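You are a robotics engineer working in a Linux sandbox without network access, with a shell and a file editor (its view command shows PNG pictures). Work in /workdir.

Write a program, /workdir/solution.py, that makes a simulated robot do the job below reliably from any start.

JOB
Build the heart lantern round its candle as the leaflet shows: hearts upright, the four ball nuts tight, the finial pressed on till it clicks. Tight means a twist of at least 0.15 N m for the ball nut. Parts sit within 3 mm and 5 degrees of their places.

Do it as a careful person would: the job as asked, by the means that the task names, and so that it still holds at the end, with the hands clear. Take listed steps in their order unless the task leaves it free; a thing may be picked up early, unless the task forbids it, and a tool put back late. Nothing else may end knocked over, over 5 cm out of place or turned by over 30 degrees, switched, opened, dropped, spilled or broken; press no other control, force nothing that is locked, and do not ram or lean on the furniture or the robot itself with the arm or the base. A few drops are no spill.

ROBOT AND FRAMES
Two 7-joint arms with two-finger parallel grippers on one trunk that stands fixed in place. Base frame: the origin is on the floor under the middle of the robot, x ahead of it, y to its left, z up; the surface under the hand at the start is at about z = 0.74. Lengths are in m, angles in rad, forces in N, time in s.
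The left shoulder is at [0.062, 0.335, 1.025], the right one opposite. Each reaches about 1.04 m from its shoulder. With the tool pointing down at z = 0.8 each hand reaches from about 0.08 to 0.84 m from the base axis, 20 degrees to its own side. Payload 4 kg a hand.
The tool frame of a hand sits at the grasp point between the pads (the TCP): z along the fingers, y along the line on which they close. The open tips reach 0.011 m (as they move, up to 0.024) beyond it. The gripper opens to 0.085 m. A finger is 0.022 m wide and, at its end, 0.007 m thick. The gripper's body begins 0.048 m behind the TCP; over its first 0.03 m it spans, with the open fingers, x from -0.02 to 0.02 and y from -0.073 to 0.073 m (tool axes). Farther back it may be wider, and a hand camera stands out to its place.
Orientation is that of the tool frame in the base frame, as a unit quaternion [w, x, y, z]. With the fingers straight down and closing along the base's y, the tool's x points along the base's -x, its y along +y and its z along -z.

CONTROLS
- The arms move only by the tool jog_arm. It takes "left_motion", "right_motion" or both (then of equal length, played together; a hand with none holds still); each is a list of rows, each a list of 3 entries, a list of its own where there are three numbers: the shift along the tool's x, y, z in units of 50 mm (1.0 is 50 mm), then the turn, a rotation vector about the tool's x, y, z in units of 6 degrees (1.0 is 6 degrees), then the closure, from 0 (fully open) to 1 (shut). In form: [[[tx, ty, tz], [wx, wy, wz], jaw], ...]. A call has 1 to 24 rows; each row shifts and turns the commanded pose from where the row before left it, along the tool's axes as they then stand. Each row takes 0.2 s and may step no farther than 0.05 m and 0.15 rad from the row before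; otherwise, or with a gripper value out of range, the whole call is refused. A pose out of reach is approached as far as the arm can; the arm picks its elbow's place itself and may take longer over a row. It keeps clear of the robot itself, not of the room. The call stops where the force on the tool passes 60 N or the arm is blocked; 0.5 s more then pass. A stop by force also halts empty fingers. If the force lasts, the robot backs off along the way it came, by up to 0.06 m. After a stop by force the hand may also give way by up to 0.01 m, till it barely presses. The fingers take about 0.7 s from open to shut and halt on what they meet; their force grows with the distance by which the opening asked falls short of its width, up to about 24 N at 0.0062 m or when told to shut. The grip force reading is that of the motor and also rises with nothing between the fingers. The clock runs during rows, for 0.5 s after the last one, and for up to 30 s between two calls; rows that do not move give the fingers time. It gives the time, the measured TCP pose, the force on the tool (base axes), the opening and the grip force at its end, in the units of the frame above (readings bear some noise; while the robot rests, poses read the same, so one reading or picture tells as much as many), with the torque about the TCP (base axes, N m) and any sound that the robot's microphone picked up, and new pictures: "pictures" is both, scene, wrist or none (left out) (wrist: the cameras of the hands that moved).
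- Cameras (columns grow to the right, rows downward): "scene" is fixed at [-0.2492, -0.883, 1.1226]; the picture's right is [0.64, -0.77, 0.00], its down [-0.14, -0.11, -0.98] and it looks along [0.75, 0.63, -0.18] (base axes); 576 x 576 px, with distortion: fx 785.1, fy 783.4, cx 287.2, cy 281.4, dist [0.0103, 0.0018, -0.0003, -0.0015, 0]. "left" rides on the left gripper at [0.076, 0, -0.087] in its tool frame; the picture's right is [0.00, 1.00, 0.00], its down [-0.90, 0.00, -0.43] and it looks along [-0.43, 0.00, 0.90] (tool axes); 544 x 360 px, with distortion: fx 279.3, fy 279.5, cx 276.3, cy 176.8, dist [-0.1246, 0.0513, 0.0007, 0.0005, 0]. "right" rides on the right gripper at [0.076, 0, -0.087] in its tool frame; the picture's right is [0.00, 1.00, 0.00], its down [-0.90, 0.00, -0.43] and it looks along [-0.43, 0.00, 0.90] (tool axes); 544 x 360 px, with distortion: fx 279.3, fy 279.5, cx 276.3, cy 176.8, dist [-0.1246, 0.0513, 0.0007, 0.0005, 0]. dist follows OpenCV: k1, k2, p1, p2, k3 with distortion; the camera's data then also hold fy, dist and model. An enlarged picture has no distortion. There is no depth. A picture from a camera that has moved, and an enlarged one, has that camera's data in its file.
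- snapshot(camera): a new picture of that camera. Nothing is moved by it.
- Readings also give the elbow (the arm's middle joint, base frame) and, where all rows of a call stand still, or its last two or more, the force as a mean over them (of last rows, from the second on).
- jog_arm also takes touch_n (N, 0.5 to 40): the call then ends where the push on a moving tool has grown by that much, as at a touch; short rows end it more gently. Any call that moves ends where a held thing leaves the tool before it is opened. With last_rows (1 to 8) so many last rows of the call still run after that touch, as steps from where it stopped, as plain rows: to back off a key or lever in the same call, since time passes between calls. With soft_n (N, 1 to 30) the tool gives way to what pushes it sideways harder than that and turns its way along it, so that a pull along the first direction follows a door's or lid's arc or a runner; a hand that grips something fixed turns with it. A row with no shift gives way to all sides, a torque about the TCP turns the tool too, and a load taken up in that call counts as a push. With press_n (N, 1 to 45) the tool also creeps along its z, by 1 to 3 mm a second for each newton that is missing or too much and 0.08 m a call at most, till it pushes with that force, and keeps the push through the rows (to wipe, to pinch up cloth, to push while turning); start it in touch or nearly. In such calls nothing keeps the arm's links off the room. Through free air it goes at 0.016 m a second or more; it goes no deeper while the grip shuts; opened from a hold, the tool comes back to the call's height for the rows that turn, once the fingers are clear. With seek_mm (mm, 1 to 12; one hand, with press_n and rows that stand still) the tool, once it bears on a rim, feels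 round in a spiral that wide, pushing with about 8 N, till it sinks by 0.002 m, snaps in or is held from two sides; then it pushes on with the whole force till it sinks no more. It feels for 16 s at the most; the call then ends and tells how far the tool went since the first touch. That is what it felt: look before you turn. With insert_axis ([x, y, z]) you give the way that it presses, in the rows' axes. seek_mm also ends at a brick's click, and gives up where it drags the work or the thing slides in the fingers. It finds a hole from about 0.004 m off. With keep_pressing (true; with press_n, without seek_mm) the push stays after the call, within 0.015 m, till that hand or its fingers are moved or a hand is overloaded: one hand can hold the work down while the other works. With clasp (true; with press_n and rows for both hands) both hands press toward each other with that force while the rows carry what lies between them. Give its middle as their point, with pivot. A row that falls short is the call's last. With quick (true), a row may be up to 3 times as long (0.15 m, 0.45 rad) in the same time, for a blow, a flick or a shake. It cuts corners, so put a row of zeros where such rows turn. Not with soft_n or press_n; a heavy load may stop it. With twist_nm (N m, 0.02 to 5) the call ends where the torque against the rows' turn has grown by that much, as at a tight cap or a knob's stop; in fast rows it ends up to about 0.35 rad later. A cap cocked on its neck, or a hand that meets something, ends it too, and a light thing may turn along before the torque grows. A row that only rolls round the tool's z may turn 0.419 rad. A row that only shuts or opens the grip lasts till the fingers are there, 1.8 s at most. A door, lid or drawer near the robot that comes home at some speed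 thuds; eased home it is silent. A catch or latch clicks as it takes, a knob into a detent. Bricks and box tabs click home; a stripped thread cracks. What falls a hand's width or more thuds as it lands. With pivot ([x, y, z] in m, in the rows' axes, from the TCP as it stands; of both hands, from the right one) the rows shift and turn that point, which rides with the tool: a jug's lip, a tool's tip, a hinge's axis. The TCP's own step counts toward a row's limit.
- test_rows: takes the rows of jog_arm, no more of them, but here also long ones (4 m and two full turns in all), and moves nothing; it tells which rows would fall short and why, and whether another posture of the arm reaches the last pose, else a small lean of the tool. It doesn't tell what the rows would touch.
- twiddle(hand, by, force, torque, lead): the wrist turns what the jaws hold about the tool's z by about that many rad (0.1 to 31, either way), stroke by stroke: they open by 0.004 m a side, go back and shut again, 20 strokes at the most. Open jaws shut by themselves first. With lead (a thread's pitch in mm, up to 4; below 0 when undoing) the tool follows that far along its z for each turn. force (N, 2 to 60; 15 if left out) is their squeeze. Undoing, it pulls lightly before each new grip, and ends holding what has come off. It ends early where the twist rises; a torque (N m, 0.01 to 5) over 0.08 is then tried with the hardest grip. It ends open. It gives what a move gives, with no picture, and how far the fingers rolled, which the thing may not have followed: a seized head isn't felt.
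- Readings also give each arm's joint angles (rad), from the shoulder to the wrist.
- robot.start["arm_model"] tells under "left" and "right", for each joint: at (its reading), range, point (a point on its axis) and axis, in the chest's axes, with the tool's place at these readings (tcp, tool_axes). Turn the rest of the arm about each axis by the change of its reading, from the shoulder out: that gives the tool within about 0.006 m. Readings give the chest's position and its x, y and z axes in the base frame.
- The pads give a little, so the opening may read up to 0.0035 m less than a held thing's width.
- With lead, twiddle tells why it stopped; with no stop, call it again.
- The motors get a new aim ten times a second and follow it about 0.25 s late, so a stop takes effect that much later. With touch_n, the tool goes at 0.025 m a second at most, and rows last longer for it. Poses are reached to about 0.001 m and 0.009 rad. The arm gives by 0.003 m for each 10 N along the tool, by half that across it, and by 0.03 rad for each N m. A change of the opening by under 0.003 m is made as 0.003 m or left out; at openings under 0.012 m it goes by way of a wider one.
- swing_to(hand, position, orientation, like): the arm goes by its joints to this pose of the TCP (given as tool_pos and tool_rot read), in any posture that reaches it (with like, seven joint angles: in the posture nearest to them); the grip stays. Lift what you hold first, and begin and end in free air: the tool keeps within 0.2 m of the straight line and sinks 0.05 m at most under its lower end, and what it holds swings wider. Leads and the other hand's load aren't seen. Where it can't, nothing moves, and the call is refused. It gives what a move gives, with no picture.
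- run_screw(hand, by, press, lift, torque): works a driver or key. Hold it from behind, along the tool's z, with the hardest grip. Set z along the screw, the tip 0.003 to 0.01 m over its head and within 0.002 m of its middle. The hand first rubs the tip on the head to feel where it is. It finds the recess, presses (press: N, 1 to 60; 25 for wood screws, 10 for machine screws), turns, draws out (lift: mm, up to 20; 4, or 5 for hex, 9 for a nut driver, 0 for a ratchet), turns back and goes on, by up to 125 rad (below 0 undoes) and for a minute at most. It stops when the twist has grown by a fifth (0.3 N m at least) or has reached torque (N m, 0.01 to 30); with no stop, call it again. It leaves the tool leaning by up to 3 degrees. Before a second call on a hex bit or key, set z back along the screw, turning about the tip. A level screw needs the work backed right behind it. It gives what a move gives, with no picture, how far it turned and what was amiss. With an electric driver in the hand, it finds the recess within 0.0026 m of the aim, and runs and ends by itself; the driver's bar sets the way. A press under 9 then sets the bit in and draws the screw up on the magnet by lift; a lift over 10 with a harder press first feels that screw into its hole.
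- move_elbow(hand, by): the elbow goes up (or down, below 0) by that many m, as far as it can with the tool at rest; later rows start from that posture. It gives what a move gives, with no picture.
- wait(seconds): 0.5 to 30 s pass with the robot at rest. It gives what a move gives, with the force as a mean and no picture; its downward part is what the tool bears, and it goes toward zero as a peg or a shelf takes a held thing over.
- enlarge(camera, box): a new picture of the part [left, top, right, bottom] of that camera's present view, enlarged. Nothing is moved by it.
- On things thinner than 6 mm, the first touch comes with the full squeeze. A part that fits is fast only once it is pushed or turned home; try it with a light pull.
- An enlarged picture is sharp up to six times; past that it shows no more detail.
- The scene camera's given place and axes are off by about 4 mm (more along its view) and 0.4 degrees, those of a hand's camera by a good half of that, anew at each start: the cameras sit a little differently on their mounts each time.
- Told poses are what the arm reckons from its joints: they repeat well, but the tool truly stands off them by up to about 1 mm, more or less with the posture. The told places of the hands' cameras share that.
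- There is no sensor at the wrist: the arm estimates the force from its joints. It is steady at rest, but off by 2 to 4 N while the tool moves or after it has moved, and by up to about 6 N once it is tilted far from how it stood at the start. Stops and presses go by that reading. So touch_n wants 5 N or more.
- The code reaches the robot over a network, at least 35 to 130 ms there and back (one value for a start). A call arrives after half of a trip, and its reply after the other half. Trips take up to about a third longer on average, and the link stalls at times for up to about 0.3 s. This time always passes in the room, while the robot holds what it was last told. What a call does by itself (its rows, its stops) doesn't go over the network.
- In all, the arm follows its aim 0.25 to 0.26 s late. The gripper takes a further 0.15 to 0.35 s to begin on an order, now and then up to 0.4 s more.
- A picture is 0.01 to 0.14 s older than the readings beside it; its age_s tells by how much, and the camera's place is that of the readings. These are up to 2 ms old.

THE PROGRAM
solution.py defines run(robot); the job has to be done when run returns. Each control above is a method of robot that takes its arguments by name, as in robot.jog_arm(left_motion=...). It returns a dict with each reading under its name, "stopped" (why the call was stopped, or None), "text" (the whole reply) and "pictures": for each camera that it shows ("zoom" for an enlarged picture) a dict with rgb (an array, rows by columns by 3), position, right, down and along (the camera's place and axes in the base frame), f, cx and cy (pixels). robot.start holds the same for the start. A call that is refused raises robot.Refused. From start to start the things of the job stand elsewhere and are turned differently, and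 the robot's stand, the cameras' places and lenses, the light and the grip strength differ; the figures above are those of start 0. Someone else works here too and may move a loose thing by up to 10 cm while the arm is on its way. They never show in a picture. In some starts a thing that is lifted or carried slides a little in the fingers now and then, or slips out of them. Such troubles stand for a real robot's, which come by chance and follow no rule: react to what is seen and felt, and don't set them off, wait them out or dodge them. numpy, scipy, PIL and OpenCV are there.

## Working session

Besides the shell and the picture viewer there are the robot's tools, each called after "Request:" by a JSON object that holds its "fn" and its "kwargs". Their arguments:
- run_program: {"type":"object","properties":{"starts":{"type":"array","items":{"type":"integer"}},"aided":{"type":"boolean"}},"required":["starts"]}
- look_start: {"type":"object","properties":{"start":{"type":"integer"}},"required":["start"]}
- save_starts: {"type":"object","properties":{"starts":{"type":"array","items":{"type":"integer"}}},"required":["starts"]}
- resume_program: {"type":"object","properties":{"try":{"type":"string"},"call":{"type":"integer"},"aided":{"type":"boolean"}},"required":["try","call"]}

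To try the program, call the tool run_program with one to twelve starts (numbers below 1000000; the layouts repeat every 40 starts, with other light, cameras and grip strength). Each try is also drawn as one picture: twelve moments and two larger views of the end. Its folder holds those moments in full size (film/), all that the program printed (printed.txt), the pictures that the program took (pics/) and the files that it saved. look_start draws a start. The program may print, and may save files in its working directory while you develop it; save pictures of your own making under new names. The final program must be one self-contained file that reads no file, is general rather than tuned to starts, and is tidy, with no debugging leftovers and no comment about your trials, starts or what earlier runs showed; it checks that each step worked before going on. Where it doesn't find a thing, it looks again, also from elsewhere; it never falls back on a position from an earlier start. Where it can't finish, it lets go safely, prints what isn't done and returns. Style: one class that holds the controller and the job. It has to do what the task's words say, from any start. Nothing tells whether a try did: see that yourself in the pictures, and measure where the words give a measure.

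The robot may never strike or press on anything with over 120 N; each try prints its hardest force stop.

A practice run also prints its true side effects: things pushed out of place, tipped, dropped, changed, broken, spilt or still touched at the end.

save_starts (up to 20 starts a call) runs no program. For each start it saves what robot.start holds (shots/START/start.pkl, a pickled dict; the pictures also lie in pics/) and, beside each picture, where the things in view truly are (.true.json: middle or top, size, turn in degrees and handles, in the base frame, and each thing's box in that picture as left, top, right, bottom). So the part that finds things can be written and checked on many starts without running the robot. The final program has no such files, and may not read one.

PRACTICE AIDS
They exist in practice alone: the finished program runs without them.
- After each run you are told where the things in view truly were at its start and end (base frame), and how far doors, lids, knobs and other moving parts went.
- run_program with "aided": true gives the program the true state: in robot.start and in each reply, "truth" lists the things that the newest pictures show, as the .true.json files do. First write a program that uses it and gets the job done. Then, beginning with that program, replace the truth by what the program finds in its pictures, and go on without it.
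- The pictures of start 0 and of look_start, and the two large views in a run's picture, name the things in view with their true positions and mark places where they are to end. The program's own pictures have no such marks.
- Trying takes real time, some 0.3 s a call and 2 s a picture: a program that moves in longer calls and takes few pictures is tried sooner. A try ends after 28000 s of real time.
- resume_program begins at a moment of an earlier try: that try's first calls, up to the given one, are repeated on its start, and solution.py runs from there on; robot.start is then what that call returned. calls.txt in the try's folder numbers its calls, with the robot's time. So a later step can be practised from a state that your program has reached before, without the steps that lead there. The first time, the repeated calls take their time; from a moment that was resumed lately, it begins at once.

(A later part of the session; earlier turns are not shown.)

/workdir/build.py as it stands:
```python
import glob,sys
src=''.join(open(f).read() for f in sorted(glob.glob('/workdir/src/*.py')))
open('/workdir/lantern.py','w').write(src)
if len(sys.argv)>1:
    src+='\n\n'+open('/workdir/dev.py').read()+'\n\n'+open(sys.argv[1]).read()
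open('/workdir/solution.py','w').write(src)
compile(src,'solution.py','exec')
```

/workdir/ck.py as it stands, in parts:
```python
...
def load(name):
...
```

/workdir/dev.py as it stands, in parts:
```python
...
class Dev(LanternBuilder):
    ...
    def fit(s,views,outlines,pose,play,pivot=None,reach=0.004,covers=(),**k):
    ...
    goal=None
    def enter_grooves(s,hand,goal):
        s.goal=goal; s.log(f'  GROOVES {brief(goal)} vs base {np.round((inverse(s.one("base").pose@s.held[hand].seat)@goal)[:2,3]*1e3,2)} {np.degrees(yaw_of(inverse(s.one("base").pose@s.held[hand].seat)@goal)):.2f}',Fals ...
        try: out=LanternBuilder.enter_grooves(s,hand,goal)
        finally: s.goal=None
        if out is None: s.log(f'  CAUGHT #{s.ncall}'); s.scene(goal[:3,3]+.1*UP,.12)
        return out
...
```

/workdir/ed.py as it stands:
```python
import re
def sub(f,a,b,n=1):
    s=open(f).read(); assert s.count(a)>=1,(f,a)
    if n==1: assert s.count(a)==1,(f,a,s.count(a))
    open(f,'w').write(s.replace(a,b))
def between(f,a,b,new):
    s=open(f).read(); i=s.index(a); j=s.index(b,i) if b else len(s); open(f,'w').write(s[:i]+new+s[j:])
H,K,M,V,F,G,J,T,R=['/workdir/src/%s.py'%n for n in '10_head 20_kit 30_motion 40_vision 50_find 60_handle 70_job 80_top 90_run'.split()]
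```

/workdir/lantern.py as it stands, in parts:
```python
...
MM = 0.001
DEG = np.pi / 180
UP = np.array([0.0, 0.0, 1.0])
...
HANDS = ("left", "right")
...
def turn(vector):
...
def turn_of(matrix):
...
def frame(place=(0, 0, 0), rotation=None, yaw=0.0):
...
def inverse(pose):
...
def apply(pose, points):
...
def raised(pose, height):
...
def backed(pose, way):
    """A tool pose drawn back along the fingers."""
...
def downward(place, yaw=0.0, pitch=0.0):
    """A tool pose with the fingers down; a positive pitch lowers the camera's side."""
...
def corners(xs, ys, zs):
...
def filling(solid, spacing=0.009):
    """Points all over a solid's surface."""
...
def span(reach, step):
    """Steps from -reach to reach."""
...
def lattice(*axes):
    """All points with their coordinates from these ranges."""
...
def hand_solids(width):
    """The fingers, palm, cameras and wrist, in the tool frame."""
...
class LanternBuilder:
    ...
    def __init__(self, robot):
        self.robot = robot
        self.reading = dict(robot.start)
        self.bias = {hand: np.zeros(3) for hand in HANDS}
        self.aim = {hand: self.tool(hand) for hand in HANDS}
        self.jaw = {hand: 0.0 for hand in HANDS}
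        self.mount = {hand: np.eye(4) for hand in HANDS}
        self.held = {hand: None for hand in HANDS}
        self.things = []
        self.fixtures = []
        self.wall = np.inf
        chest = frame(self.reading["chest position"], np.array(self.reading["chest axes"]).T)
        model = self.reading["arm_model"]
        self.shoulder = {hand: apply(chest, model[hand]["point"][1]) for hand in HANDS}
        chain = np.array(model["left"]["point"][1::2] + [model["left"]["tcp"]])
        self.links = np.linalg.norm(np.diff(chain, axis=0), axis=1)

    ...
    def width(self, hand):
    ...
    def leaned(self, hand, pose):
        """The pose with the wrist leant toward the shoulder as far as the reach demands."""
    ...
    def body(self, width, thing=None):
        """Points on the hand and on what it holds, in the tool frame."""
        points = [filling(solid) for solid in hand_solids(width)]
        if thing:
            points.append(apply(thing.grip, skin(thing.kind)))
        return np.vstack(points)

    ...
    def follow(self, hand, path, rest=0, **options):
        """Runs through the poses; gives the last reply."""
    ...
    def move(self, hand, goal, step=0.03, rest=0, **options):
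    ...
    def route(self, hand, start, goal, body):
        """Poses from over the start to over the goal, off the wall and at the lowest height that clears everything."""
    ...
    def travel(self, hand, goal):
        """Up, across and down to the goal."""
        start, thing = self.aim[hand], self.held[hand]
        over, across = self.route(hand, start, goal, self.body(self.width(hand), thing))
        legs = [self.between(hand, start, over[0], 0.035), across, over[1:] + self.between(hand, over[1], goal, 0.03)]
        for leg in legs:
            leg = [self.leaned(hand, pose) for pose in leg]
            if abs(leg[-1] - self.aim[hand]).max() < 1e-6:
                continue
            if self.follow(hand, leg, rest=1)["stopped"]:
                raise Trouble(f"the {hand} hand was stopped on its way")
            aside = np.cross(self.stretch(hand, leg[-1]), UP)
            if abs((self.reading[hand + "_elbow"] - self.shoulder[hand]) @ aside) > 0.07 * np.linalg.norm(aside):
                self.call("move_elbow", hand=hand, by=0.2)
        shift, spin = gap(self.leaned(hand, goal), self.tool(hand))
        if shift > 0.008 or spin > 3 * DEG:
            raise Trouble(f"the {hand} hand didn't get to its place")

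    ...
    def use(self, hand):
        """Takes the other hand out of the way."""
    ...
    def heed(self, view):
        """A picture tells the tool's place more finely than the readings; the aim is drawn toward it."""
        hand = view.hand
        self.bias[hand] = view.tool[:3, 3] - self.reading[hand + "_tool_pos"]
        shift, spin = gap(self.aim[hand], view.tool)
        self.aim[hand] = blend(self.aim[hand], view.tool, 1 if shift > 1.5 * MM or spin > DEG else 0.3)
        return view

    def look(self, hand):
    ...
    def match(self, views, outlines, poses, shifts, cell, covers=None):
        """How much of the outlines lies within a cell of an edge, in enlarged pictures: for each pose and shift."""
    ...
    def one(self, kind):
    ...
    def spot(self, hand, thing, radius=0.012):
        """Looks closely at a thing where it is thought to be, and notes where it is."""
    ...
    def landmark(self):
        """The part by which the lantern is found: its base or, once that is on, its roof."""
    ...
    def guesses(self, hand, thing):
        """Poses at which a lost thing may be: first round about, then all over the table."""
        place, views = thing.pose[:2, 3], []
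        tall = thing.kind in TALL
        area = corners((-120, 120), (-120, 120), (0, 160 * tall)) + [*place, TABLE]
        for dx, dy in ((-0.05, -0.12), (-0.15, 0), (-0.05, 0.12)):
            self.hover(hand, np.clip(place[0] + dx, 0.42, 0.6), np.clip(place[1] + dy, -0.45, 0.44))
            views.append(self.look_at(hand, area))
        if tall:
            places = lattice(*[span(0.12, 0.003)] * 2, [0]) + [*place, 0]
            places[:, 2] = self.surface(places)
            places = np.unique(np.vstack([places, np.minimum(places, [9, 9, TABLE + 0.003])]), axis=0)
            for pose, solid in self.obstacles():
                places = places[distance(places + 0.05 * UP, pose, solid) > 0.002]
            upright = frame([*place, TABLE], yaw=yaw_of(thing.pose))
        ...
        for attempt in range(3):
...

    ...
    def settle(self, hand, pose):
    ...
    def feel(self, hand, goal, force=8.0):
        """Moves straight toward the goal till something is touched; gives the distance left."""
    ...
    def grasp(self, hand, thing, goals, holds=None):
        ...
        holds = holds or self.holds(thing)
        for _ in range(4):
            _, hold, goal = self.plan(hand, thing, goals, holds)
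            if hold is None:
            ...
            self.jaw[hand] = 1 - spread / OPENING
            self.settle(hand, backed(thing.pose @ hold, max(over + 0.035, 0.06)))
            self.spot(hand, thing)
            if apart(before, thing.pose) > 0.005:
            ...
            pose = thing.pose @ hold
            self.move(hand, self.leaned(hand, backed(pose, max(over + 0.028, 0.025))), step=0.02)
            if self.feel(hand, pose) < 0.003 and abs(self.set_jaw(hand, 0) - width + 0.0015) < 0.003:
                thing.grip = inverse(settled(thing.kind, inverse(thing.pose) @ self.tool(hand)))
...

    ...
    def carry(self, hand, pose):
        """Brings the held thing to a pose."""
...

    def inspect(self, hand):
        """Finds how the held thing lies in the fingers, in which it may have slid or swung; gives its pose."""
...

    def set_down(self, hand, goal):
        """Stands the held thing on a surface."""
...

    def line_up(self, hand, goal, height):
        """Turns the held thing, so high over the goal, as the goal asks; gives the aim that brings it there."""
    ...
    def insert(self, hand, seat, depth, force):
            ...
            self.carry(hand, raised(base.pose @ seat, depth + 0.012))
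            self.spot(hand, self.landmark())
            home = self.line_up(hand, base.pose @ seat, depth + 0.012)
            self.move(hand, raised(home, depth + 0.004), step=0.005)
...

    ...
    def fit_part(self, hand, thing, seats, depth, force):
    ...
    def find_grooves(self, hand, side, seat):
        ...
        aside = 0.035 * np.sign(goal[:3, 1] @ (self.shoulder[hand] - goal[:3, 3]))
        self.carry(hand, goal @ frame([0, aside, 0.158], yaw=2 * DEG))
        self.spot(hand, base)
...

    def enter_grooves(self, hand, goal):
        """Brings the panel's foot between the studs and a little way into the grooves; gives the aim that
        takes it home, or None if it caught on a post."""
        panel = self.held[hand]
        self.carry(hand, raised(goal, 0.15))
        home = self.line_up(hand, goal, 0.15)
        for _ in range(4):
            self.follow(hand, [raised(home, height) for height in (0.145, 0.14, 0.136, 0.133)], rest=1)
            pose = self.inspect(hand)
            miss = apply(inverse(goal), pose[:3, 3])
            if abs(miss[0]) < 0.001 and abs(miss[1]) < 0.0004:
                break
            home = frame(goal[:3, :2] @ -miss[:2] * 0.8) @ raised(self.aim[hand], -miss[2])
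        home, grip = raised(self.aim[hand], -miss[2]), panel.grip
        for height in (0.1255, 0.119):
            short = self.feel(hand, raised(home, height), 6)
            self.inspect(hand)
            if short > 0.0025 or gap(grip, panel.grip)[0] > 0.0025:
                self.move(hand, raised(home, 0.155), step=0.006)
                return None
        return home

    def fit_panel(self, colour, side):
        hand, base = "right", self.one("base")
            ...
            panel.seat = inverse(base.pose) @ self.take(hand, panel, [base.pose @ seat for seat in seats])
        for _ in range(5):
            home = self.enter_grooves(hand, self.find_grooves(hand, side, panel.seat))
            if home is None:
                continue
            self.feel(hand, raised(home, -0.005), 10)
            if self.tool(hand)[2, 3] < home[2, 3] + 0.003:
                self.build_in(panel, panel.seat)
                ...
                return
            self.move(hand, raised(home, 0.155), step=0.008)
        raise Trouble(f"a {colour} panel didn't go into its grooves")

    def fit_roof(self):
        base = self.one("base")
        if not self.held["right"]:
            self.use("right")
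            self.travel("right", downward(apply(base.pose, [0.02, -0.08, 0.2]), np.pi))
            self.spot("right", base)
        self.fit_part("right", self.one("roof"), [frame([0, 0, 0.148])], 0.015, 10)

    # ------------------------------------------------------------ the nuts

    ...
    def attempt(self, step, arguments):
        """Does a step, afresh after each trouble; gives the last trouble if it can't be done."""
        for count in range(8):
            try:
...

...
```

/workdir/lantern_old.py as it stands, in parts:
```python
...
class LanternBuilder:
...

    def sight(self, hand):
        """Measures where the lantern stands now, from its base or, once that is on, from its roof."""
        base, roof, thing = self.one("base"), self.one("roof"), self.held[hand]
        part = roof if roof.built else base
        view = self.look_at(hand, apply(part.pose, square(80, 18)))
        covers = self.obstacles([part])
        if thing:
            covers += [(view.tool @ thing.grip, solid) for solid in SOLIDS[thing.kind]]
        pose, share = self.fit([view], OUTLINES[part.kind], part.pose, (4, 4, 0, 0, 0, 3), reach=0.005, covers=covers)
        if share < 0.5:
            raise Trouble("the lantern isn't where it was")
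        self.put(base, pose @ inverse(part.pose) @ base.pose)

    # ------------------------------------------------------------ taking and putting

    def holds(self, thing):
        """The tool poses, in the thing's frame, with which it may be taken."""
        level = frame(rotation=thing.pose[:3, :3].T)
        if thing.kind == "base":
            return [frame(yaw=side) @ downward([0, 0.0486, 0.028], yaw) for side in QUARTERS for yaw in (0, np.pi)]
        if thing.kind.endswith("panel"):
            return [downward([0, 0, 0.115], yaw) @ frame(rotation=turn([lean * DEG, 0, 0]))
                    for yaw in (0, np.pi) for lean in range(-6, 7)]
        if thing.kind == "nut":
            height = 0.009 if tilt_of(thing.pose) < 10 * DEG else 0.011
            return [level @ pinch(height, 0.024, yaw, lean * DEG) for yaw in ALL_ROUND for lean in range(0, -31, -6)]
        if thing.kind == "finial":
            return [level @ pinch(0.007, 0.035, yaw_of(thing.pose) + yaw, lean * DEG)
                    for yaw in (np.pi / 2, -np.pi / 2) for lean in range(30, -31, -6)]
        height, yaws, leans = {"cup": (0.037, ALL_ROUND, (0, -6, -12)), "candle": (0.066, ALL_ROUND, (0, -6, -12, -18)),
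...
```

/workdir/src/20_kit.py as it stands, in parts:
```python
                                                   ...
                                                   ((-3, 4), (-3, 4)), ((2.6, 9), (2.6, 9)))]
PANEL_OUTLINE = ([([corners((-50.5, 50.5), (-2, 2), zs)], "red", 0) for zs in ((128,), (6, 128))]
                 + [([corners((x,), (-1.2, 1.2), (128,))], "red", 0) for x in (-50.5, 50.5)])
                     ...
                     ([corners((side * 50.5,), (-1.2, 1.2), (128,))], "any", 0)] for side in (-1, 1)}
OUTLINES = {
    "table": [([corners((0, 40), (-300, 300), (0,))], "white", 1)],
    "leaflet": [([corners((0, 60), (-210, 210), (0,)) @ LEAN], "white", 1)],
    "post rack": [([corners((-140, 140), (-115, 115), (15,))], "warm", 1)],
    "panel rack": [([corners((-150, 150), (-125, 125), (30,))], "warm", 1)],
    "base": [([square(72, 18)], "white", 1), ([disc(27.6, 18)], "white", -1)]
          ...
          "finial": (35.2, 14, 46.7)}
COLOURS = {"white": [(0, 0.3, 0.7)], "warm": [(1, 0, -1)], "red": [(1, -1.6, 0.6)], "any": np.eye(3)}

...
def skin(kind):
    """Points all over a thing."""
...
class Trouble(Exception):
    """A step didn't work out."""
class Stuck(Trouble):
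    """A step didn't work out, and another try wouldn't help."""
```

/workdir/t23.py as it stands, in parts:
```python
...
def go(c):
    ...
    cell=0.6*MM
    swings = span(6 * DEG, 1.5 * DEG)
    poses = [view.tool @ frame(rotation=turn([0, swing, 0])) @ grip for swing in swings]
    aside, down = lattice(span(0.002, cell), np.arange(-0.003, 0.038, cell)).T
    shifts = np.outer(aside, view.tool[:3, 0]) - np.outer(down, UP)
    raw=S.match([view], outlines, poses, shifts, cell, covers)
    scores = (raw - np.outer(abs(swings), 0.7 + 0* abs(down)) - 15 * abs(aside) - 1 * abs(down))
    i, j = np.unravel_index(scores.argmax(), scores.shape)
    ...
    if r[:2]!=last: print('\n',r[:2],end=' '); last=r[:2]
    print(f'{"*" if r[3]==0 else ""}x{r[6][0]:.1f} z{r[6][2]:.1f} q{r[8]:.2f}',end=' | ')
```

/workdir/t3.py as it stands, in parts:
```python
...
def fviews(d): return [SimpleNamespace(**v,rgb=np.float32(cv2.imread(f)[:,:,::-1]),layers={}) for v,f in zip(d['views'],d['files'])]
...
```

```bash
cd /workdir && sed -e 's/span(6 \* DEG, 1.5 \* DEG)/span(12 * DEG, 1 * DEG)/' -e 's/lattice(span(0.002, cell)/lattice(span(0.015, cell)/' -e 's/- 15 \* abs(aside)/- 4 * abs(aside)/' -e 's/0.7 + 0\* abs/0.4 + 0* abs/' -e 's/z{r\[6\]\[2\]:.1f}/z{r[6][2]:.1f} s{r[7]:.1f}/' t23.py > t24.py && time python3 t24.py 20 | cut -c1-230
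```

```text
 (0, 1) *x-0.7 z2.2 s0.2 q1.00 | x-0.6 z1.3 s0.1 q1.00 | x-0.7 z0.9 s0.0 q0.94 | x-0.7 z0.9 s0.0 q0.94 | 
 (0, 2) *x0.9 z6.7 s0.3 q1.00 | x0.5 z8.1 s0.4 q1.00 | x0.4 z8.2 s0.3 q1.00 | x0.3 z8.7 s0.4 q1.00 | x0.3 z8.8 s0.4 q1.00 | 
 (0, 3) *x-0.8 z-0.3 s0.0 q1.00 | x-1.0 z0.7 s0.0 q0.91 | x-1.3 z0.3 s-0.1 q0.99 | 
 (0, 4) *x-0.5 z0.4 s-0.1 q0.99 | x-0.7 z0.1 s-0.2 q0.99 | x-0.8 z-0.5 s-0.1 q1.00 | x-0.8 z0.4 s-0.1 q0.92 | x-0.8 z0.9 s-0.1 q1.00 | 
 (10, 1) *x-0.9 z1.3 s-0.1 q1.00 | x-1.0 z1.0 s-0.3 q0.93 | x-0.9 z-1.0 s-0.5 q0.93 | 
 (10, 2) *x-0.1 z8.8 s-0.2 q1.00 | x-0.3 z9.4 s-0.2 q1.00 | x-0.5 z9.8 s-0.2 q1.00 | 
 (10, 3) *x-1.9 z1.2 s-0.3 q1.00 | x-2.0 z0.9 s-0.3 q0.84 | x-2.1 z1.3 s-0.3 q0.89 | 
 (10, 4) *x-1.9 z7.3 s-0.7 q0.93 | x-1.9 z7.1 s-0.8 q1.00 | x-2.0 z7.3 s-0.8 q0.96 | 
 (16, 1) *x0.1 z-1.1 s0.2 q0.90 | x0.3 z-2.8 s0.5 q0.92 | x-0.1 z-3.0 s-0.4 q0.99 | 
 (16, 2) *x-2.6 z11.1 s-2.0 q1.00 | x-3.3 z14.8 s-2.0 q1.00 | x-3.0 z12.9 s-2.1 q1.00 | x-3.5 z14.8 s-2.1 q1.00 | x-4.1 z17.0 s-2.0 q0.97 | 
 (13, 1) *x-1.5 z6.8 s0.6 q1.00 | x-1.5 z5.8 s0.4 q0.97 | x-1.7 z7.2 s0.5 q0.99 | x-1.6 z5.4 s0.4 q1.00 | x-1.5 z4.9 s0.3 q1.00 | 
 (13, 2) *x-1.9 z12.4 s0.5 q1.00 | x-2.1 z12.5 s0.4 q1.00 | x-2.2 z12.6 s0.4 q1.00 | 
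 (13, 3) *x-0.5 z13.2 s0.4 q1.00 | x-0.7 z14.2 s0.4 q0.94 | x-0.8 z14.6 s0.5 q0.92 | 
 (13, 4) *x-1.4 z3.9 s0.5 q0.97 | x-1.1 z2.0 s0.3 q1.00 | x-1.4 z2.8 s0.3 q1.00 | 
 (19, 1) *x-0.5 z0.6 s0.0 q1.00 | x-0.5 z-0.2 s-0.2 q0.97 | x2.3 z1.4 s1.2 q0.87 | 
 (19, 2) *x-1.1 z4.4 s0.2 q1.00 | x-1.1 z4.3 s0.2 q1.00 | x-1.2 z4.3 s0.2 q1.00 | 
 (41, 2) *x-17.1 z34.1 s-4.1 q1.00 | *x-32.5 z25.2 s-12.6 q0.73 | *x-36.3 z23.1 s-13.7 q0.79 | *x-37.0 z26.3 s-13.3 q0.81 | *x-37.3 z27.5 s-13.4 q0.81 | *x-37.1 z26.4 s-13.4 q0.80 | *x-38.7 z32.1 s-13.5 q0.79 | *x-37.6 z27.8 s-13.
 (43, 1) *x-1.8 z2.6 s0.2 q0.89 | x-1.8 z1.0 s-0.3 q0.96 | x-1.7 z-1.0 s-0.5 q0.94 | 
 (43, 2) *x-1.1 z2.2 s-0.0 q0.89 | x-1.2 z1.6 s-0.3 q0.96 | x-1.2 z0.9 s0.0 q0.92 | x-1.0 z-2.1 s-0.5 q0.92 | 
 (43, 3) *x-0.2 z-2.3 s-0.2 q1.00 | x-0.4 z-2.3 s-0.2 q0.93 | x-0.7 z-0.8 s-0.3 q0.97 | x-0.7 z-1.6 s-0.3 q0.96 | x-0.5 z-2.5 s-0.1 q0.92 | 
 (43, 4) *x-0.6 z-0.0 s-0.2 q0.99 | x-0.5 z-1.2 s-0.3 q0.92 | x-0.9 z-0.5 s-0.4 q0.92 | 
 (44, 1) *x-0.9 z0.9 s0.0 q1.00 | x-0.9 z0.6 s-0.0 q1.00 | x-1.1 z-0.2 s-0.2 q0.97 | 
 (46, 1) *x-1.2 z4.1 s0.2 q1.00 | x-1.3 z4.0 s0.1 q1.00 | x-1.4 z3.8 s0.1 q1.00 | 
 (46, 2) *x-0.4 z32.0 s0.2 q0.92 | x-25.7 z29.4 s-11.5 q0.96 | x-25.7 z34.4 s-11.3 q0.96 | x-25.7 z34.6 s-11.3 q0.96 | x-27.3 z34.8 s-11.7 q0.95 | 
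 (47, 1) *x0.9 z1.7 s0.7 q0.94 | x1.1 z-0.7 s0.2 q0.94 | x1.0 z-0.4 s0.4 q0.94 | 
 (47, 2) *x-0.2 z-0.0 s0.2 q1.00 | x-0.5 z0.9 s0.3 q0.96 | x-0.5 z0.5 s0.2 q0.94 | 
 (47, 3) *x-0.1 z-1.3 s0.2 q1.00 | x-0.2 z-1.6 s0.2 q0.99 | x-0.7 z-1.3 s-0.0 q1.00 | 
 (47, 4) *x0.4 z-0.7 s0.1 q1.00 | x0.5 z-2.3 s0.0 q0.99 | x0.2 z-1.8 s0.0 q1.00 | x0.4 z-1.7 s0.0 q1.00 | 
 (51, 1) *x-0.9 z2.4 s0.4 q1.00 | x-0.9 z1.9 s0.3 q0.93 | x-1.0 z1.4 s0.2 q0.93 | x-1.0 z1.2 s0.2 q0.97 | 
 (51, 2) *x-0.9 z0.7 s-0.0 q1.00 | x-1.2 z2.1 s0.1 q1.00 | 
 (51, 3) *x-1.0 z2.5 s-0.3 q1.00 | x-1.1 z2.8 s-0.3 q0.92 | x-1.2 z2.7 s-0.3 q0.90 | x-1.3 z2.7 s-0.4 q0.94 | x-1.3 z4.2 s-0.2 q0.88 | 
 (51, 4) *x-1.2 z8.4 s-0.1 q0.94 | x-1.2 z7.6 s-0.1 q1.00 | x-1.3 z7.4 s-0.2 q1.00 | 
 (54, 1) *x-0.4 z3.4 s0.6 q0.93 | x-0.1 z0.5 s0.4 q1.00 | x-0.2 z0.5 s0.3 q0.99 | x-0.3 z0.4 s0.3 q1.00 | x-0.3 z0.4 s0.3 q0.97 | 
 (54, 2) *x0.4 z0.0 s0.1 q0.98 | x0.2 z1.0 s0.0 q0.99 | x0.1 z0.8 s-0.1 q0.96 | 
 (54, 3) *x-1.1 z-0.8 s0.1 q0.92 | x-1.1 z-1.1 s0.1 q0.93 | x-1.4 z-0.4 s0.2 q1.00 | 
 (54, 4) *x-0.2 z0.5 s-0.1 q0.98 | x-0.2 z0.4 s-0.1 q0.99 | x-0.4 z0.3 s-0.2 q1.00 | 
real	0m34.058s
user	1m1.686s
sys	0m2.541s
```

```bash
cd /workdir && for r in 031_start19 031_start44 028_start15 028_start18 028_start0 028_start8; do echo $r; grep -B7 -m1 -E "TROUBLE.*slipped" runs/$r/log.txt | cut -c1-170; done; grep -n "panel" src_old/20_kit.py src_old/60_handle.py | head
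```

```text
031_start19
  fit47 spot #294 (658.4,-353.2,743.0) y-79.2 t0.0 d [0.2 0.1 0. ] q0.93
  #295 t470 r  (658.6,-353.6,898.2) y-79.1 t0.1 F [-0.1, 1.4, 0.4] Mz 0.07 w20.9 q0.5,-1.1   
  #296 t472 r  (658.1,-353.9,856.0) y-79.1 t0.1 F [-0.4, -0.2, 0.8] Mz 0.08 w20.9 q0.4,-1.1 {'touch_n': 8.0}  
  #297 t473 r  (658.2,-353.9,856.4) y-79.1 t0.1 F [-0.3, -0.3, 0.8] Mz 0.08 w4.2 q0.4,-1.1   
  #298 t475 r  (658.6,-353.7,887.1) y-79.1 t0.1 F [-0.8, 1.3, 0.0] Mz 0.0 w4.2 q0.5,-1.1   
  #299 t477 r  (658.1,-354.0,1028.6) y-79.1 t0.1 F [0.8, 1.0, 1.2] Mz -0.08 w4.2 q0.5,-1.2   
  #300 t479 r  (527.7,-150.1,1028.5) y-15.7 t0.1 F [-0.4, 0.5, 1.6] Mz 0.0 w0.0 q0.2,-0.6  STOP 9: the held thing left the tool {'heard': 'thud'}
  TROUBLE #300 the pink panel slipped from the fingers | carry>settle>travel>follow>check_hold
031_start44
  fit37 spot #229 (673.2,-338.2,743.0) y-94.8 t0.0 d [ 0.5 -0.5  0. ] q1.00
  #230 t358 r  (674.0,-337.1,898.6) y85.5 t0.2 F [0.5, -0.2, -2.0] Mz -0.06 w20.9 q-0.3,1.4   
  #231 t360 r  (674.1,-337.6,856.9) y85.5 t0.2 F [1.1, -0.7, -2.0] Mz -0.07 w20.9 q-0.3,1.4 {'touch_n': 8.0}  
  #232 t362 r  (674.0,-337.8,857.1) y85.5 t0.3 F [0.5, -0.6, -2.2] Mz 0.0 w4.1 q-0.3,1.4   
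  #233 t363 r  (673.8,-337.7,887.1) y85.5 t0.4 F [-0.8, 0.4, -3.4] Mz -0.12 w4.1 q-0.3,1.4   
  #234 t365 r  (673.3,-337.0,1049.7) y85.5 t0.4 F [0.6, 1.2, -1.9] Mz -0.08 w4.1 q-0.3,1.4   
  #235 t368 r  (446.6,-66.9,1048.0) y91.3 t0.4 F [1.5, 0.2, -2.9] Mz -0.03 w0.0 q-0.4,0.9  STOP 10: the held thing left the tool {'heard': 'thud'}
  TROUBLE #235 the red panel slipped from the fingers | carry>settle>travel>follow>check_hold
028_start15
  fit32 spot #218 (660.0,-257.9,743.0) y-84.1 t0.0 d [-0.   0.3  0. ] q0.94
  #219 t361 r  (660.5,-258.0,898.9) y-84.4 t0.3 F [0.2, -0.5, 0.6] Mz -0.03 w22.0 q0.5,-1.4   
  #220 t363 r  (661.0,-258.1,857.7) y-84.4 t0.3 F [-0.4, 1.8, 0.0] Mz 0.05 w22.0 q0.4,-1.4 {'touch_n': 8.0}  
  #221 t365 r  (660.9,-258.1,857.7) y-84.3 t0.5 F [-0.7, 1.7, 0.0] Mz 0.08 w4.0 q0.4,-1.4   
  #222 t366 r  (660.5,-257.8,887.5) y-84.4 t0.5 F [2.3, 0.6, -3.2] Mz -0.07 w4.0 q0.4,-1.4   
  #223 t368 r  (660.9,-258.0,1048.1) y-84.4 t0.5 F [0.4, 0.3, 1.1] Mz -0.01 w4.0 q0.5,-1.4   
  #224 t371 r  (513.1,-82.4,1048.1) y-9.4 t0.3 F [0.4, 0.9, -0.6] Mz -0.11 w0.0 q0.2,-0.6  STOP 11: the held thing left the tool {'heard': 'thud'}
  TROUBLE #224 the pink panel slipped from the fingers | carry>settle>travel>follow>check_hold
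028_start18
  locate post 0.78 (617.0,492.5,743.0) y95.3 t0.0
  fit23 spot #149 (617.0,492.2,743.0) y95.6 t0.0 d [-0.  -0.2  0. ] q0.94
  #150 t235 l  (616.6,492.1,926.4) y-84.1 t0.2 F [0.0, -0.7, 2.3] Mz 0.14 w34.5 q-0.4,1.6   
  #151 t237 l  (616.5,491.9,882.0) y-84.1 t0.2 F [0.9, -0.9, 1.4] Mz 0.27 w34.5 q-0.4,1.5 {'touch_n': 8.0}  
  #152 t238 l  (616.3,492.0,883.2) y-84.1 t0.2 F [0.5, -0.8, 1.2] Mz 0.23 w18.0 q-0.4,1.5   
  #153 t240 l  (616.4,492.2,899.0) y-84.1 t0.2 F [1.3, -0.2, 0.4] Mz 0.02 w18.0 q-0.4,1.6   
  #154 t241 l  (616.7,492.3,990.2) y-84.1 t0.2 F [-0.9, -0.1, 0.5] Mz 0.11 w0.0 q-0.4,1.6  STOP 4: the held thing left the tool 
  TROUBLE #154 the post slipped from the fingers | carry>settle>travel>follow>check_hold
028_start0
028_start8
  fit20 spot #162 (644.3,221.2,743.0) y89.8 t0.0 d [-0.1  0.2  0. ] q0.87
  #163 t265 l  (644.5,221.1,927.2) y-90.0 t0.2 F [0.3, 0.7, 0.0] Mz 0.05 w33.9 q-0.2,1.3   
  #164 t267 l  (644.0,220.8,882.2) y-90.0 t0.2 F [1.3, 1.5, 0.5] Mz 0.16 w33.9 q-0.2,1.3 {'touch_n': 8.0}  
  #165 t268 l  (644.0,220.7,882.5) y-90.0 t0.2 F [1.4, 1.4, 0.6] Mz 0.17 w18.0 q-0.2,1.3   
  #166 t270 l  (644.2,220.7,898.9) y-90.0 t0.2 F [0.0, -1.2, -2.0] Mz -0.03 w18.0 q-0.2,1.3   
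  #167 t271 l  (644.0,221.2,1009.3) y-90.1 t0.2 F [1.2, 1.2, -1.2] Mz 0.01 w18.0 q-0.2,1.3   
  #168 t273 l  (596.3,83.7,1008.9) y-90.1 t0.2 F [0.7, 0.2, -0.1] Mz 0.16 w0.0 q-0.2,1.1  STOP 4: the held thing left the tool {'heard': 'thud, thud'}
  TROUBLE #168 the post slipped from the fingers | carry>settle>travel>follow>check_hold
src_old/20_kit.py:4:# finial's lies between its lobes. A post's grooves face its +x and +y, a panel's front its -y.
src_old/20_kit.py:11:    "panel rack": [block((-150, 150), (-125, 125), (0, 30))],
src_old/20_kit.py:16:    "red panel": PANEL,
src_old/20_kit.py:17:    "pink panel": PANEL,
src_old/20_kit.py:41:    "panel rack": [([corners((-150, 150), (-125, 125), (30,))], "warm", 1)],
src_old/20_kit.py:48:    "red panel": PANEL_OUTLINE,
src_old/20_kit.py:49:    "pink panel": PANEL_OUTLINE,
src_old/20_kit.py:58:YAWS = {"leaflet": range(-24, 25, 2), "post rack": range(-30, 31, 2), "panel rack": range(-30, 31, 2),
src_old/20_kit.py:60:MATCH = {"table": 0.15, "leaflet": 0.2, "post rack": 0.45, "panel rack": 0.45, "cup": 0.4}
src_old/20_kit.py:61:TALL = {"candle": (0,), "post": range(-40, 41, 10), "red panel": range(-60, 61, 3), "pink panel": range(-60, 61, 3)}
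```

```bash
cd /workdir && awk '/CKPT pink_panel_2/{f=1} f{print; n++} n>60{exit}' runs/031_start10/log.txt | cut -c1-140 | grep -v -E "^  #3[4-9][0-9]|^  #4"; cd runs/031_start10; ls fit*.jpg | tail -8
```

```text
== CKPT pink_panel_2 call 321 t 476.7 real 1332
  #322 t478 r  (525.1,55.6,939.6) y0.5 t0.7 F [-0.2, -0.4, -2.3] Mz 0.15 w20.8 q0.1,-0.6   
  #323 t479 r  (545.9,-79.8,939.1) y-0.3 t0.0 F [-0.1, 0.5, -1.0] Mz 0.14 w20.8 q0.1,-0.4   
  locate base 0.98 (527.1,0.2,740.0) y0.5 t0.0
  fit66 spot #324 (527.3,0.1,740.0) y0.6 t0.0 d [ 0.1 -0.2  0. ] q1.00
  #325 t482 r  (599.2,-384.0,938.0) y0.1 t0.4 F [-0.7, 0.7, 0.8] Mz 0.15 w55.9 q0.1,0.2   
  #326 t484 r  (599.6,-383.8,866.3) y0.1 t0.4 F [-0.1, 0.7, -1.0] Mz 0.1 w55.9 q0.1,0.2   
  locate roof 0.96 (590.7,-386.4,770.0) y0.0 t0.0
  fit67 spot #327 (590.5,-386.0,770.0) y-0.1 t0.0 d [-0.2  0.4  0. ] q1.00
  #328 t485 r  (599.4,-383.5,867.3) y0.1 t0.4 F [-0.5, 0.8, -1.3] Mz 0.12 w55.9 q0.1,0.2   
  #329 t486 r  (591.2,-386.2,868.3) y0.1 t0.4 F [-0.3, 0.5, -1.6] Mz 0.17 w55.9 q0.1,0.2   
  locate roof 0.96 (590.5,-386.0,770.0) y-0.1 t0.0
  fit68 spot #330 (590.6,-386.2,770.0) y-0.1 t0.0 d [ 0.1 -0.2  0. ] q1.00
  #331 t487 r  (589.9,-385.8,831.9) y-0.3 t0.2 F [-0.3, 0.3, 0.3] Mz 0.31 w55.9 q0.1,0.2   
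  #332 t489 r  (590.5,-386.2,807.4) y-0.3 t0.2 F [0.2, 0.1, 1.0] Mz 0.11 w55.9 q0.1,0.2 {'touch_n': 8.0}  
  #333 t490 r  (590.4,-386.1,807.3) y-0.3 t0.2 F [0.2, 0.2, 0.8] Mz 0.13 w40.0 q0.1,0.2   
  #334 t492 r  (590.7,-386.4,819.3) y-0.3 t0.2 F [1.4, 2.0, -1.9] Mz 0.04 w40.0 q0.1,0.2   
  #335 t493 r  (590.1,-386.0,971.8) y-0.3 t0.2 F [-0.2, 1.1, -2.6] Mz 0.23 w40.0 q0.1,0.2   
  #336 t496 r  (527.5,0.5,972.1) y0.0 t0.2 F [-0.3, 0.4, -1.9] Mz 0.09 w40.0 q0.1,-0.6   
  #337 t497 r  (527.2,0.4,952.4) y0.0 t0.3 F [-0.4, 0.3, -2.6] Mz 0.24 w40.0 q0.1,-0.6   
  locate base 0.95 (526.1,-2.3,740.0) y-1.4 t0.0
  fit69 spot #338 (526.1,-2.3,740.0) y-1.4 t0.0 d [0. 0. 0.] q0.00
  TROUBLE #338 the base isn't where it was | attempt>fit_roof>fit_part>insert>spot
== CKPT trouble1 call 339 t 497.3 real 1383
fit062_inspect.jpg
fit063_inspect.jpg
fit064_inspect.jpg
fit065_inspect.jpg
fit066_spot.jpg
fit067_spot.jpg
fit068_spot.jpg
fit069_spot.jpg
```

```bash
cd /workdir/runs/031_start10; tail -30 log.txt | cut -c1-120 | grep -v "^  #"; ls pics | grep png | sort -n | tail -28 | tr '\n' ' '; python3 ../../mont.py ../../v/a.png 3 0.6 fit066_spot.jpg fit069_spot.jpg $(ls ../031_start13/fit*spot.jpg | tail -1)
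```

```text
  TROUBLE #407 the base wasn't found again | attempt>regroup>regroup>recover>recover
== CKPT trouble call 410 t 579.9 real 1636
== CKPT end call 410 t 579.9 real 1636
355_zoom.png 357_zoom.png 365_zoom.png 368_zoom.png 371_zoom.png 379_zoom.png 380_scene.png 385_zoom.png 388_zoom.png 391_zoom.png 396_right.png 399_right.png 405_left.png 408_left.png 411_left.png 416_right.png 419_right.png 424_left.png 428_left.png 431_left.png 436_right.png 439_right.png 444_left.png 447_left.png 450_left.png 451_scene.png 452_left.png 453_right.png 
```

View /workdir/v/a.png

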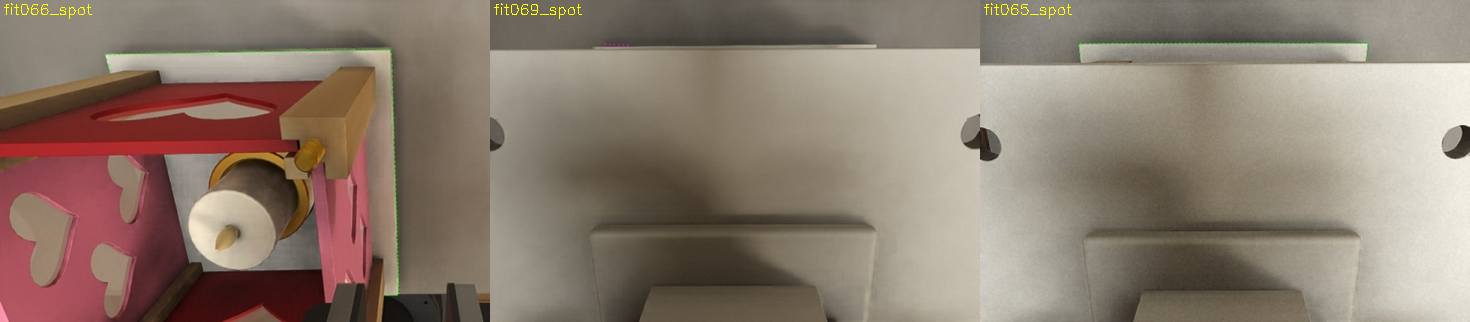

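```bash
cd /workdir && cat > e2.py <<'EOF'
from ed import *
between(K,'PANEL_OUTLINE = (','OUTLINES = {','''PANEL_OUTLINE = ([([corners((-50.5, 50.5), (-2, 2), (6, 128))], "red", 1)]
                 + [([corners((x,), (-2, 2), (6, 128))], "red", 0) for x in (-50.5, 50.5)])
PANEL_ENDS = {side: [([corners((side * 50.5, side * 20), (-2, 2), (6, 128))], "red", 1),
                     ([corners((side * 50.5,), (-1.2, 1.2), (6,))], "red", 0),
                     ([corners((side * 50.5,), (-1.2, 1.2), (128,))], "any", 0)] for side in (-1, 1)}
''')
sub(K,'COLOURS = {','''# How far a thing may swing (degrees), shift and sink in the fingers.
SLIDES = {"nut": (0.1, 2, 6), "red panel": (13, 15, 38), "pink panel": (13, 15, 38)}
COLOURS = {''')
between(G,'    def inspect(self, hand):','    def set_down(','''    def sight(self, hand):
        """How the held thing lies in the fingers, in which it may have slid or swung: (grip, share seen)."""
        thing, cell = self.held[hand], 0.6 * MM
        outlines = PANEL_ENDS[np.sign(thing.grip[0, 0])] if thing.kind.endswith("panel") else OUTLINES[thing.kind]
        cloud = np.vstack([cloud for clouds, _, _ in outlines for cloud in clouds])
        view, covers = self.look_at(hand, apply(self.tool(hand) @ thing.grip, cloud), 0.012), self.obstacles()
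        swing, shift, sink = np.multiply(SLIDES.get(thing.kind, (9, 2, 16)), (DEG, MM, MM))
        swings = span(swing, 1.2 * DEG)
        poses = [view.tool @ frame(rotation=turn([0, angle, 0])) @ thing.grip for angle in swings]
        aside, down = lattice(span(shift, cell), np.arange(-5, sink / cell) * cell).T
        shifts = np.outer(aside, view.tool[:3, 0]) - np.outer(down, UP)
        scores = (self.match([view], outlines, poses, shifts, cell, covers)
                  - np.outer(abs(swings / swing), 0.1 + abs(down / sink))
                  - 0.06 * (np.sqrt(abs(aside / shift)) + np.sqrt(abs(down / sink))))
        k, j = np.unravel_index(scores.argmax(), scores.shape)
        play = (3, 0.7, 1, 0, 0, 0) if thing.kind == "nut" else (3, 0.7, 2, 0.7, 2, 0.7)
        pose, share = self.fit([view], outlines, frame(shifts[j]) @ poses[k], play, view.tool, 0.002, covers)
        return inverse(view.tool) @ pose, share

    def inspect(self, hand):
        """Notes how the held thing lies in the fingers; gives its pose."""
        thing = self.held[hand]
        grip, share = self.sight(hand)
        if share < (0.65 if thing.kind.endswith("panel") else 0.4):
            raise Trouble(f"the {thing.kind} isn't seen in the fingers")
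        thing.grip = grip
        return self.seen[hand] @ grip

''')
sub(M,"        self.held = {hand: None for hand in HANDS}\n","        self.seen = dict(self.aim)\n        self.held = {hand: None for hand in HANDS}\n")
sub(V,"""        hand = view.hand
        self.bias[hand] =""","""        hand = view.hand
        self.seen[hand] = view.tool
        self.bias[hand] =""")
sub(M,'''        over, across = self.route(hand, start, goal, self.body(self.width(hand), thing))
''','''        over, across = self.route(hand, start, goal, self.body(self.width(hand), thing))
''')
sub(M,'''        """Points on the hand and on what it holds, in the tool frame."""
        points = [filling(solid) for solid in hand_solids(width)]
        if thing:
            points.append(apply(thing.grip, skin(thing.kind)))
''','''        """Points on the hand and on what it holds, also once that has slid down, in the tool frame."""
        points = [filling(solid) for solid in hand_solids(width)]
        if thing:
            points += [apply(raised(thing.grip, slide), skin(thing.kind)) for slide in (0, 0.02)]
''')
sub(G,'''            self.settle(hand, backed(thing.pose @ hold, max(over + 0.035, 0.06)))
''','''            aside = frame([0, 0.03 * thing.kind.endswith("panel"), 0])
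            self.settle(hand, backed(thing.pose @ hold, max(over + 0.035, 0.06)) @ aside)
''')
sub(G,'''            self.move(hand, self.leaned(hand, backed(pose, max(over + 0.028, 0.025))), step=0.02)
''','''            self.follow(hand, [self.leaned(hand, backed(pose, max(over + way, 0.025))) for way in (0.034, 0.028)])
''')
sub(G,'''            self.spot(hand, self.landmark())
            home = self.line_up(hand, base.pose @ seat, depth + 0.012)''','''            if thing.kind != "roof":
                self.spot(hand, self.landmark())
            home = self.line_up(hand, base.pose @ seat, depth + 0.012)''')
sub(J,"self.carry(hand, goal @ frame([0, aside, 0.158], yaw=2 * DEG))","self.carry(hand, goal @ frame([0, aside, 0.182], yaw=2 * DEG))")
between(J,'    def enter_grooves(','    def fit_panel(','''    def enter_grooves(self, hand, goal):
        """Brings the panel's foot between the studs and a little way into the grooves; gives the aim that
        takes it home, or None if it caught on a post."""
        panel = self.held[hand]
        self.move(hand, raised(goal, 0.182) @ inverse(panel.grip), step=0.01, rest=1)
        home = self.line_up(hand, goal, 0.182)
        for _ in range(4):
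            self.follow(hand, [raised(home, height) for height in (0.16, 0.15, 0.143, 0.139, 0.136)], rest=1)
            miss = apply(inverse(goal), (self.look(hand).tool @ panel.grip)[:3, 3])
            home = raised(self.aim[hand], -miss[2])
            if abs(miss[0]) < 0.001 and abs(miss[1]) < 0.0005:
                break
            home = frame(goal[:3, :2] @ -miss[:2] * 0.7) @ home
        short = self.feel(hand, raised(home, 0.122), 6)
        grip, share = self.sight(hand)
        if short < 0.0025 and abs((grip - panel.grip)[0, 3]) < 0.006 and share > 0.55:
            return home
        self.move(hand, raised(home, 0.182), step=0.008)
        return None

''')
sub(J,'''        for _ in range(5):
            home = self.enter_grooves''','''        for _ in range(4):
            home = self.enter_grooves''')
sub(J,'''            self.feel(hand, raised(home, -0.005), 10)
            if self.tool(hand)[2, 3] < home[2, 3] + 0.003:''','''            self.feel(hand, raised(home, -0.009), 10)
            if self.tool(hand)[2, 3] < home[2, 3] + 0.007:''')
sub(J,'''            self.move(hand, raised(home, 0.155), step=0.008)
        raise Trouble(f"a {colour} panel''','''            self.move(hand, raised(home, 0.182), step=0.008)
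        raise Stuck(f"a {colour} panel''')
between(J,'    def fit_roof(',None,'''    def fit_roof(self):
        """The roof hides the lantern from the hand that holds it, so an empty hand looks first."""
        base, hand = self.one("base"), "left" if self.held["right"] else "right"
        self.use(hand)
        self.travel(hand, downward(apply(base.pose, [0.02, np.copysign(0.08, self.shoulder[hand][1]), 0.2]), np.pi))
        self.spot(hand, base)
        self.use("right")
        self.fit_part("right", self.one("roof"), [frame([0, 0, 0.148])], 0.015, 10)
''')
sub(F,'''        place, views = thing.pose[:2, 3], []
''','''        place, views = thing.pose[:2, 3], []
        if thing.built:
            yield thing.pose
''')
sub(R,"for count in range(8):","for count in range(6):")
EOF
python3 e2.py && python3 build.py && cat > t25.py <<'EOF'
from t3 import *
import sys,pickle
from multiprocessing import Pool
cv2.setNumThreads(1)
np.set_printoptions(suppress=True,precision=1,linewidth=200)
C=pickle.load(open('panelcases.pkl','rb'))
class B(LanternBuilder):
    def __init__(s,v,t,cov): s.v=v; s.held={'h':t}; s.cov=cov
    def look_at(s,*a): return s.v
    def tool(s,h): return s.v.tool
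    def obstacles(s): return s.cov
def go(c):
    k,grp,n,d,z=c; view=fviews(d)[0]
    grip=inverse(downward([0,0,.115],0))
    g,q=B(view,SimpleNamespace(kind='red panel',grip=grip),[]).sight('h')
    return k,grp,n,z,g[:3,3]*1e3-[0,0,115],np.degrees(turn_of(g@inverse(grip)))[1],q
with Pool(2) as p: R=p.map(go,C)
last=None; sp=[]
for r in R:
    if r[:2]!=last: print('\n',r[:2],end=' '); last=r[:2]
    print(f'{"*" if r[3]==0 else ""}x{r[4][0]:.1f} z{r[4][2]:.1f} s{r[5]:.1f} q{r[6]:.2f}',end='|')
EOF
python3 t25.py | cut -c1-130
```

```text
 (0, 1) *x-0.6 z1.6 s0.2 q1.00|x-0.4 z0.1 s0.0 q1.00|x-0.7 z0.6 s-0.0 q0.94|x-0.7 z0.6 s0.0 q0.94|
 (0, 2) *x1.0 z5.6 s0.2 q1.00|x0.5 z8.1 s0.4 q1.00|x0.4 z7.3 s0.2 q1.00|x0.4 z8.0 s0.3 q1.00|x0.4 z8.0 s0.3 q1.00|
 (0, 3) *x-0.8 z-0.8 s-0.0 q1.00|x-1.0 z0.3 s0.0 q0.92|x-1.4 z1.2 s-0.0 q1.00|
 (0, 4) *x-0.4 z-0.4 s-0.2 q0.99|x-0.7 z0.4 s-0.2 q0.99|x-0.8 z0.1 s-0.0 q1.00|x-0.7 z-0.4 s-0.2 q0.92|x-0.7 z0.4 s-0.1 q1.00|
 (10, 1) *x-0.9 z1.2 s-0.1 q1.00|x-1.0 z1.2 s-0.3 q0.93|x-1.1 z0.3 s-0.4 q0.93|
 (10, 2) *x-0.2 z9.4 s-0.1 q1.00|x-0.3 z9.3 s-0.2 q1.00|x-0.4 z9.3 s-0.2 q1.00|
 (10, 3) *x-2.0 z2.0 s-0.3 q1.00|x-2.0 z1.4 s-0.2 q0.84|x-2.1 z1.1 s-0.3 q0.89|
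 (10, 4) *x-1.5 z3.7 s-1.0 q0.94|x-1.7 z5.1 s-0.9 q1.00|x-1.8 z5.1 s-0.9 q0.97|
 (16, 1) *x0.0 z-0.3 s0.3 q0.90|x0.2 z-1.4 s0.6 q0.92|x-0.3 z-1.9 s-0.2 q0.99|
 (16, 2) *x-2.1 z7.0 s-2.3 q1.00|x-2.6 z9.5 s-2.3 q1.00|x-3.8 z18.7 s-1.7 q0.97|x-3.0 z10.6 s-2.3 q1.00|x-3.3 z10.5 s-2.5 q0.99|
 (13, 1) *x-1.9 z10.3 s0.9 q1.00|x-1.9 z9.4 s0.8 q0.99|x-2.1 z10.5 s0.8 q0.97|x-2.0 z9.4 s0.8 q1.00|x-1.8 z7.8 s0.6 q1.00|
 (13, 2) *x-1.5 z9.0 s0.2 q1.00|x-2.4 z15.4 s0.7 q1.00|x-2.7 z17.3 s0.8 q1.00|
 (13, 3) *x-0.0 z8.8 s0.0 q1.00|x-1.1 z18.3 s0.8 q0.89|x-0.3 z10.7 s0.1 q0.92|
 (13, 4) *x-1.8 z7.0 s0.8 q0.97|x-1.6 z6.2 s0.7 q1.00|x-1.8 z5.6 s0.6 q1.00|
 (19, 1) *x-0.5 z0.6 s0.0 q1.00|x-0.5 z-0.1 s-0.2 q0.97|x2.3 z1.2 s1.2 q0.86|
 (19, 2) *x-0.8 z1.8 s-0.0 q1.00|x-0.8 z2.0 s-0.0 q1.00|x-1.2 z3.9 s0.1 q1.00|
 (41, 2) *x-11.9 z3.3 s-5.6 q0.69|*x-30.9 z-1.6 s-14.9 q0.68|*x-30.0 z-1.5 s-14.7 q0.68|*x-29.4 z-3.2 s-14.7 q0.68|*x-11.5 z32.2 s
 (43, 1) *x-1.5 z0.8 s0.2 q0.89|x-1.7 z0.4 s-0.2 q0.93|x-1.8 z-0.0 s-0.3 q0.94|
 (43, 2) *x-1.1 z1.8 s-0.0 q0.89|x-1.2 z1.7 s-0.3 q0.96|x1.2 z0.5 s1.2 q0.87|x-1.3 z0.7 s0.0 q0.92|
 (43, 3) *x-0.3 z-2.0 s-0.1 q1.00|x-0.4 z-2.1 s-0.2 q0.93|x-0.8 z-0.1 s-0.2 q0.97|x-0.8 z-0.1 s-0.2 q0.97|x-0.5 z-2.4 s-0.1 q0.92|
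 (43, 4) *x-0.6 z-0.0 s-0.2 q0.99|x-0.6 z-0.4 s-0.3 q0.92|x-0.9 z0.3 s-0.3 q0.92|
 (44, 1) *x-0.8 z0.6 s0.0 q1.00|x-0.9 z0.4 s-0.0 q1.00|x-1.2 z0.0 s-0.2 q0.97|
 (46, 1) *x-1.0 z2.4 s0.1 q1.00|x-1.3 z4.4 s0.2 q1.00|x-1.4 z3.8 s0.1 q1.00|
 (46, 2) *x-0.3 z31.4 s0.2 q0.92|x2.2 z37.2 s1.0 q0.69|x-18.6 z-0.7 s-11.3 q0.61|x-19.0 z37.5 s-0.4 q0.69|x-22.4 z36.5 s-1.3 q0.68
 (47, 1) *x1.3 z-1.5 s0.3 q0.94|x1.0 z-0.5 s0.3 q0.96|x1.0 z-0.3 s0.4 q0.96|
 (47, 2) *x-0.2 z0.2 s0.3 q1.00|x-0.4 z-0.2 s0.2 q0.96|x-0.5 z0.2 s0.2 q0.94|
 (47, 3) *x0.0 z-2.4 s0.1 q1.00|x-0.3 z-1.0 s0.2 q0.99|x-0.8 z-0.5 s0.1 q1.00|
 (47, 4) *x0.5 z-1.6 s0.0 q1.00|x0.4 z-1.1 s0.1 q0.99|x0.2 z-1.6 s0.0 q1.00|x0.3 z-1.0 s0.1 q1.00|
 (51, 1) *x-0.7 z0.9 s0.2 q1.00|x-0.8 z0.8 s0.2 q0.93|x-0.9 z0.6 s0.2 q0.93|x-1.0 z1.0 s0.2 q0.97|
 (51, 2) *x-0.9 z0.5 s-0.0 q1.00|x-1.0 z1.0 s-0.0 q1.00|
 (51, 3) *x-1.1 z3.5 s-0.2 q1.00|x-1.2 z3.7 s-0.2 q0.91|x-1.3 z3.2 s-0.3 q0.90|x-1.4 z3.5 s-0.3 q0.94|x-1.3 z3.9 s-0.2 q0.88|
 (51, 4) *x-1.1 z8.0 s-0.1 q0.94|x-1.1 z7.0 s-0.2 q1.00|x-1.3 z8.0 s-0.2 q1.00|
 (54, 1) *x0.0 z-0.3 s0.3 q0.93|x-0.1 z0.5 s0.4 q1.00|x-0.2 z0.5 s0.3 q0.99|x-0.2 z0.1 s0.3 q1.00|x-0.3 z0.5 s0.3 q0.99|
 (54, 2) *x0.4 z0.2 s0.1 q0.98|x0.2 z1.4 s0.1 q0.99|x0.0 z0.9 s-0.0 q0.95|
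 (54, 3) *x-1.1 z-0.9 s0.1 q0.92|x-1.3 z0.4 s0.3 q0.93|x-1.4 z-0.3 s0.2 q1.00|
 (54, 4) *x-0.1 z-0.2 s-0.1 q0.98|x-0.1 z-0.0 s-0.1 q0.99|x-0.3 z-0.5 s-0.3 q1.00|
```

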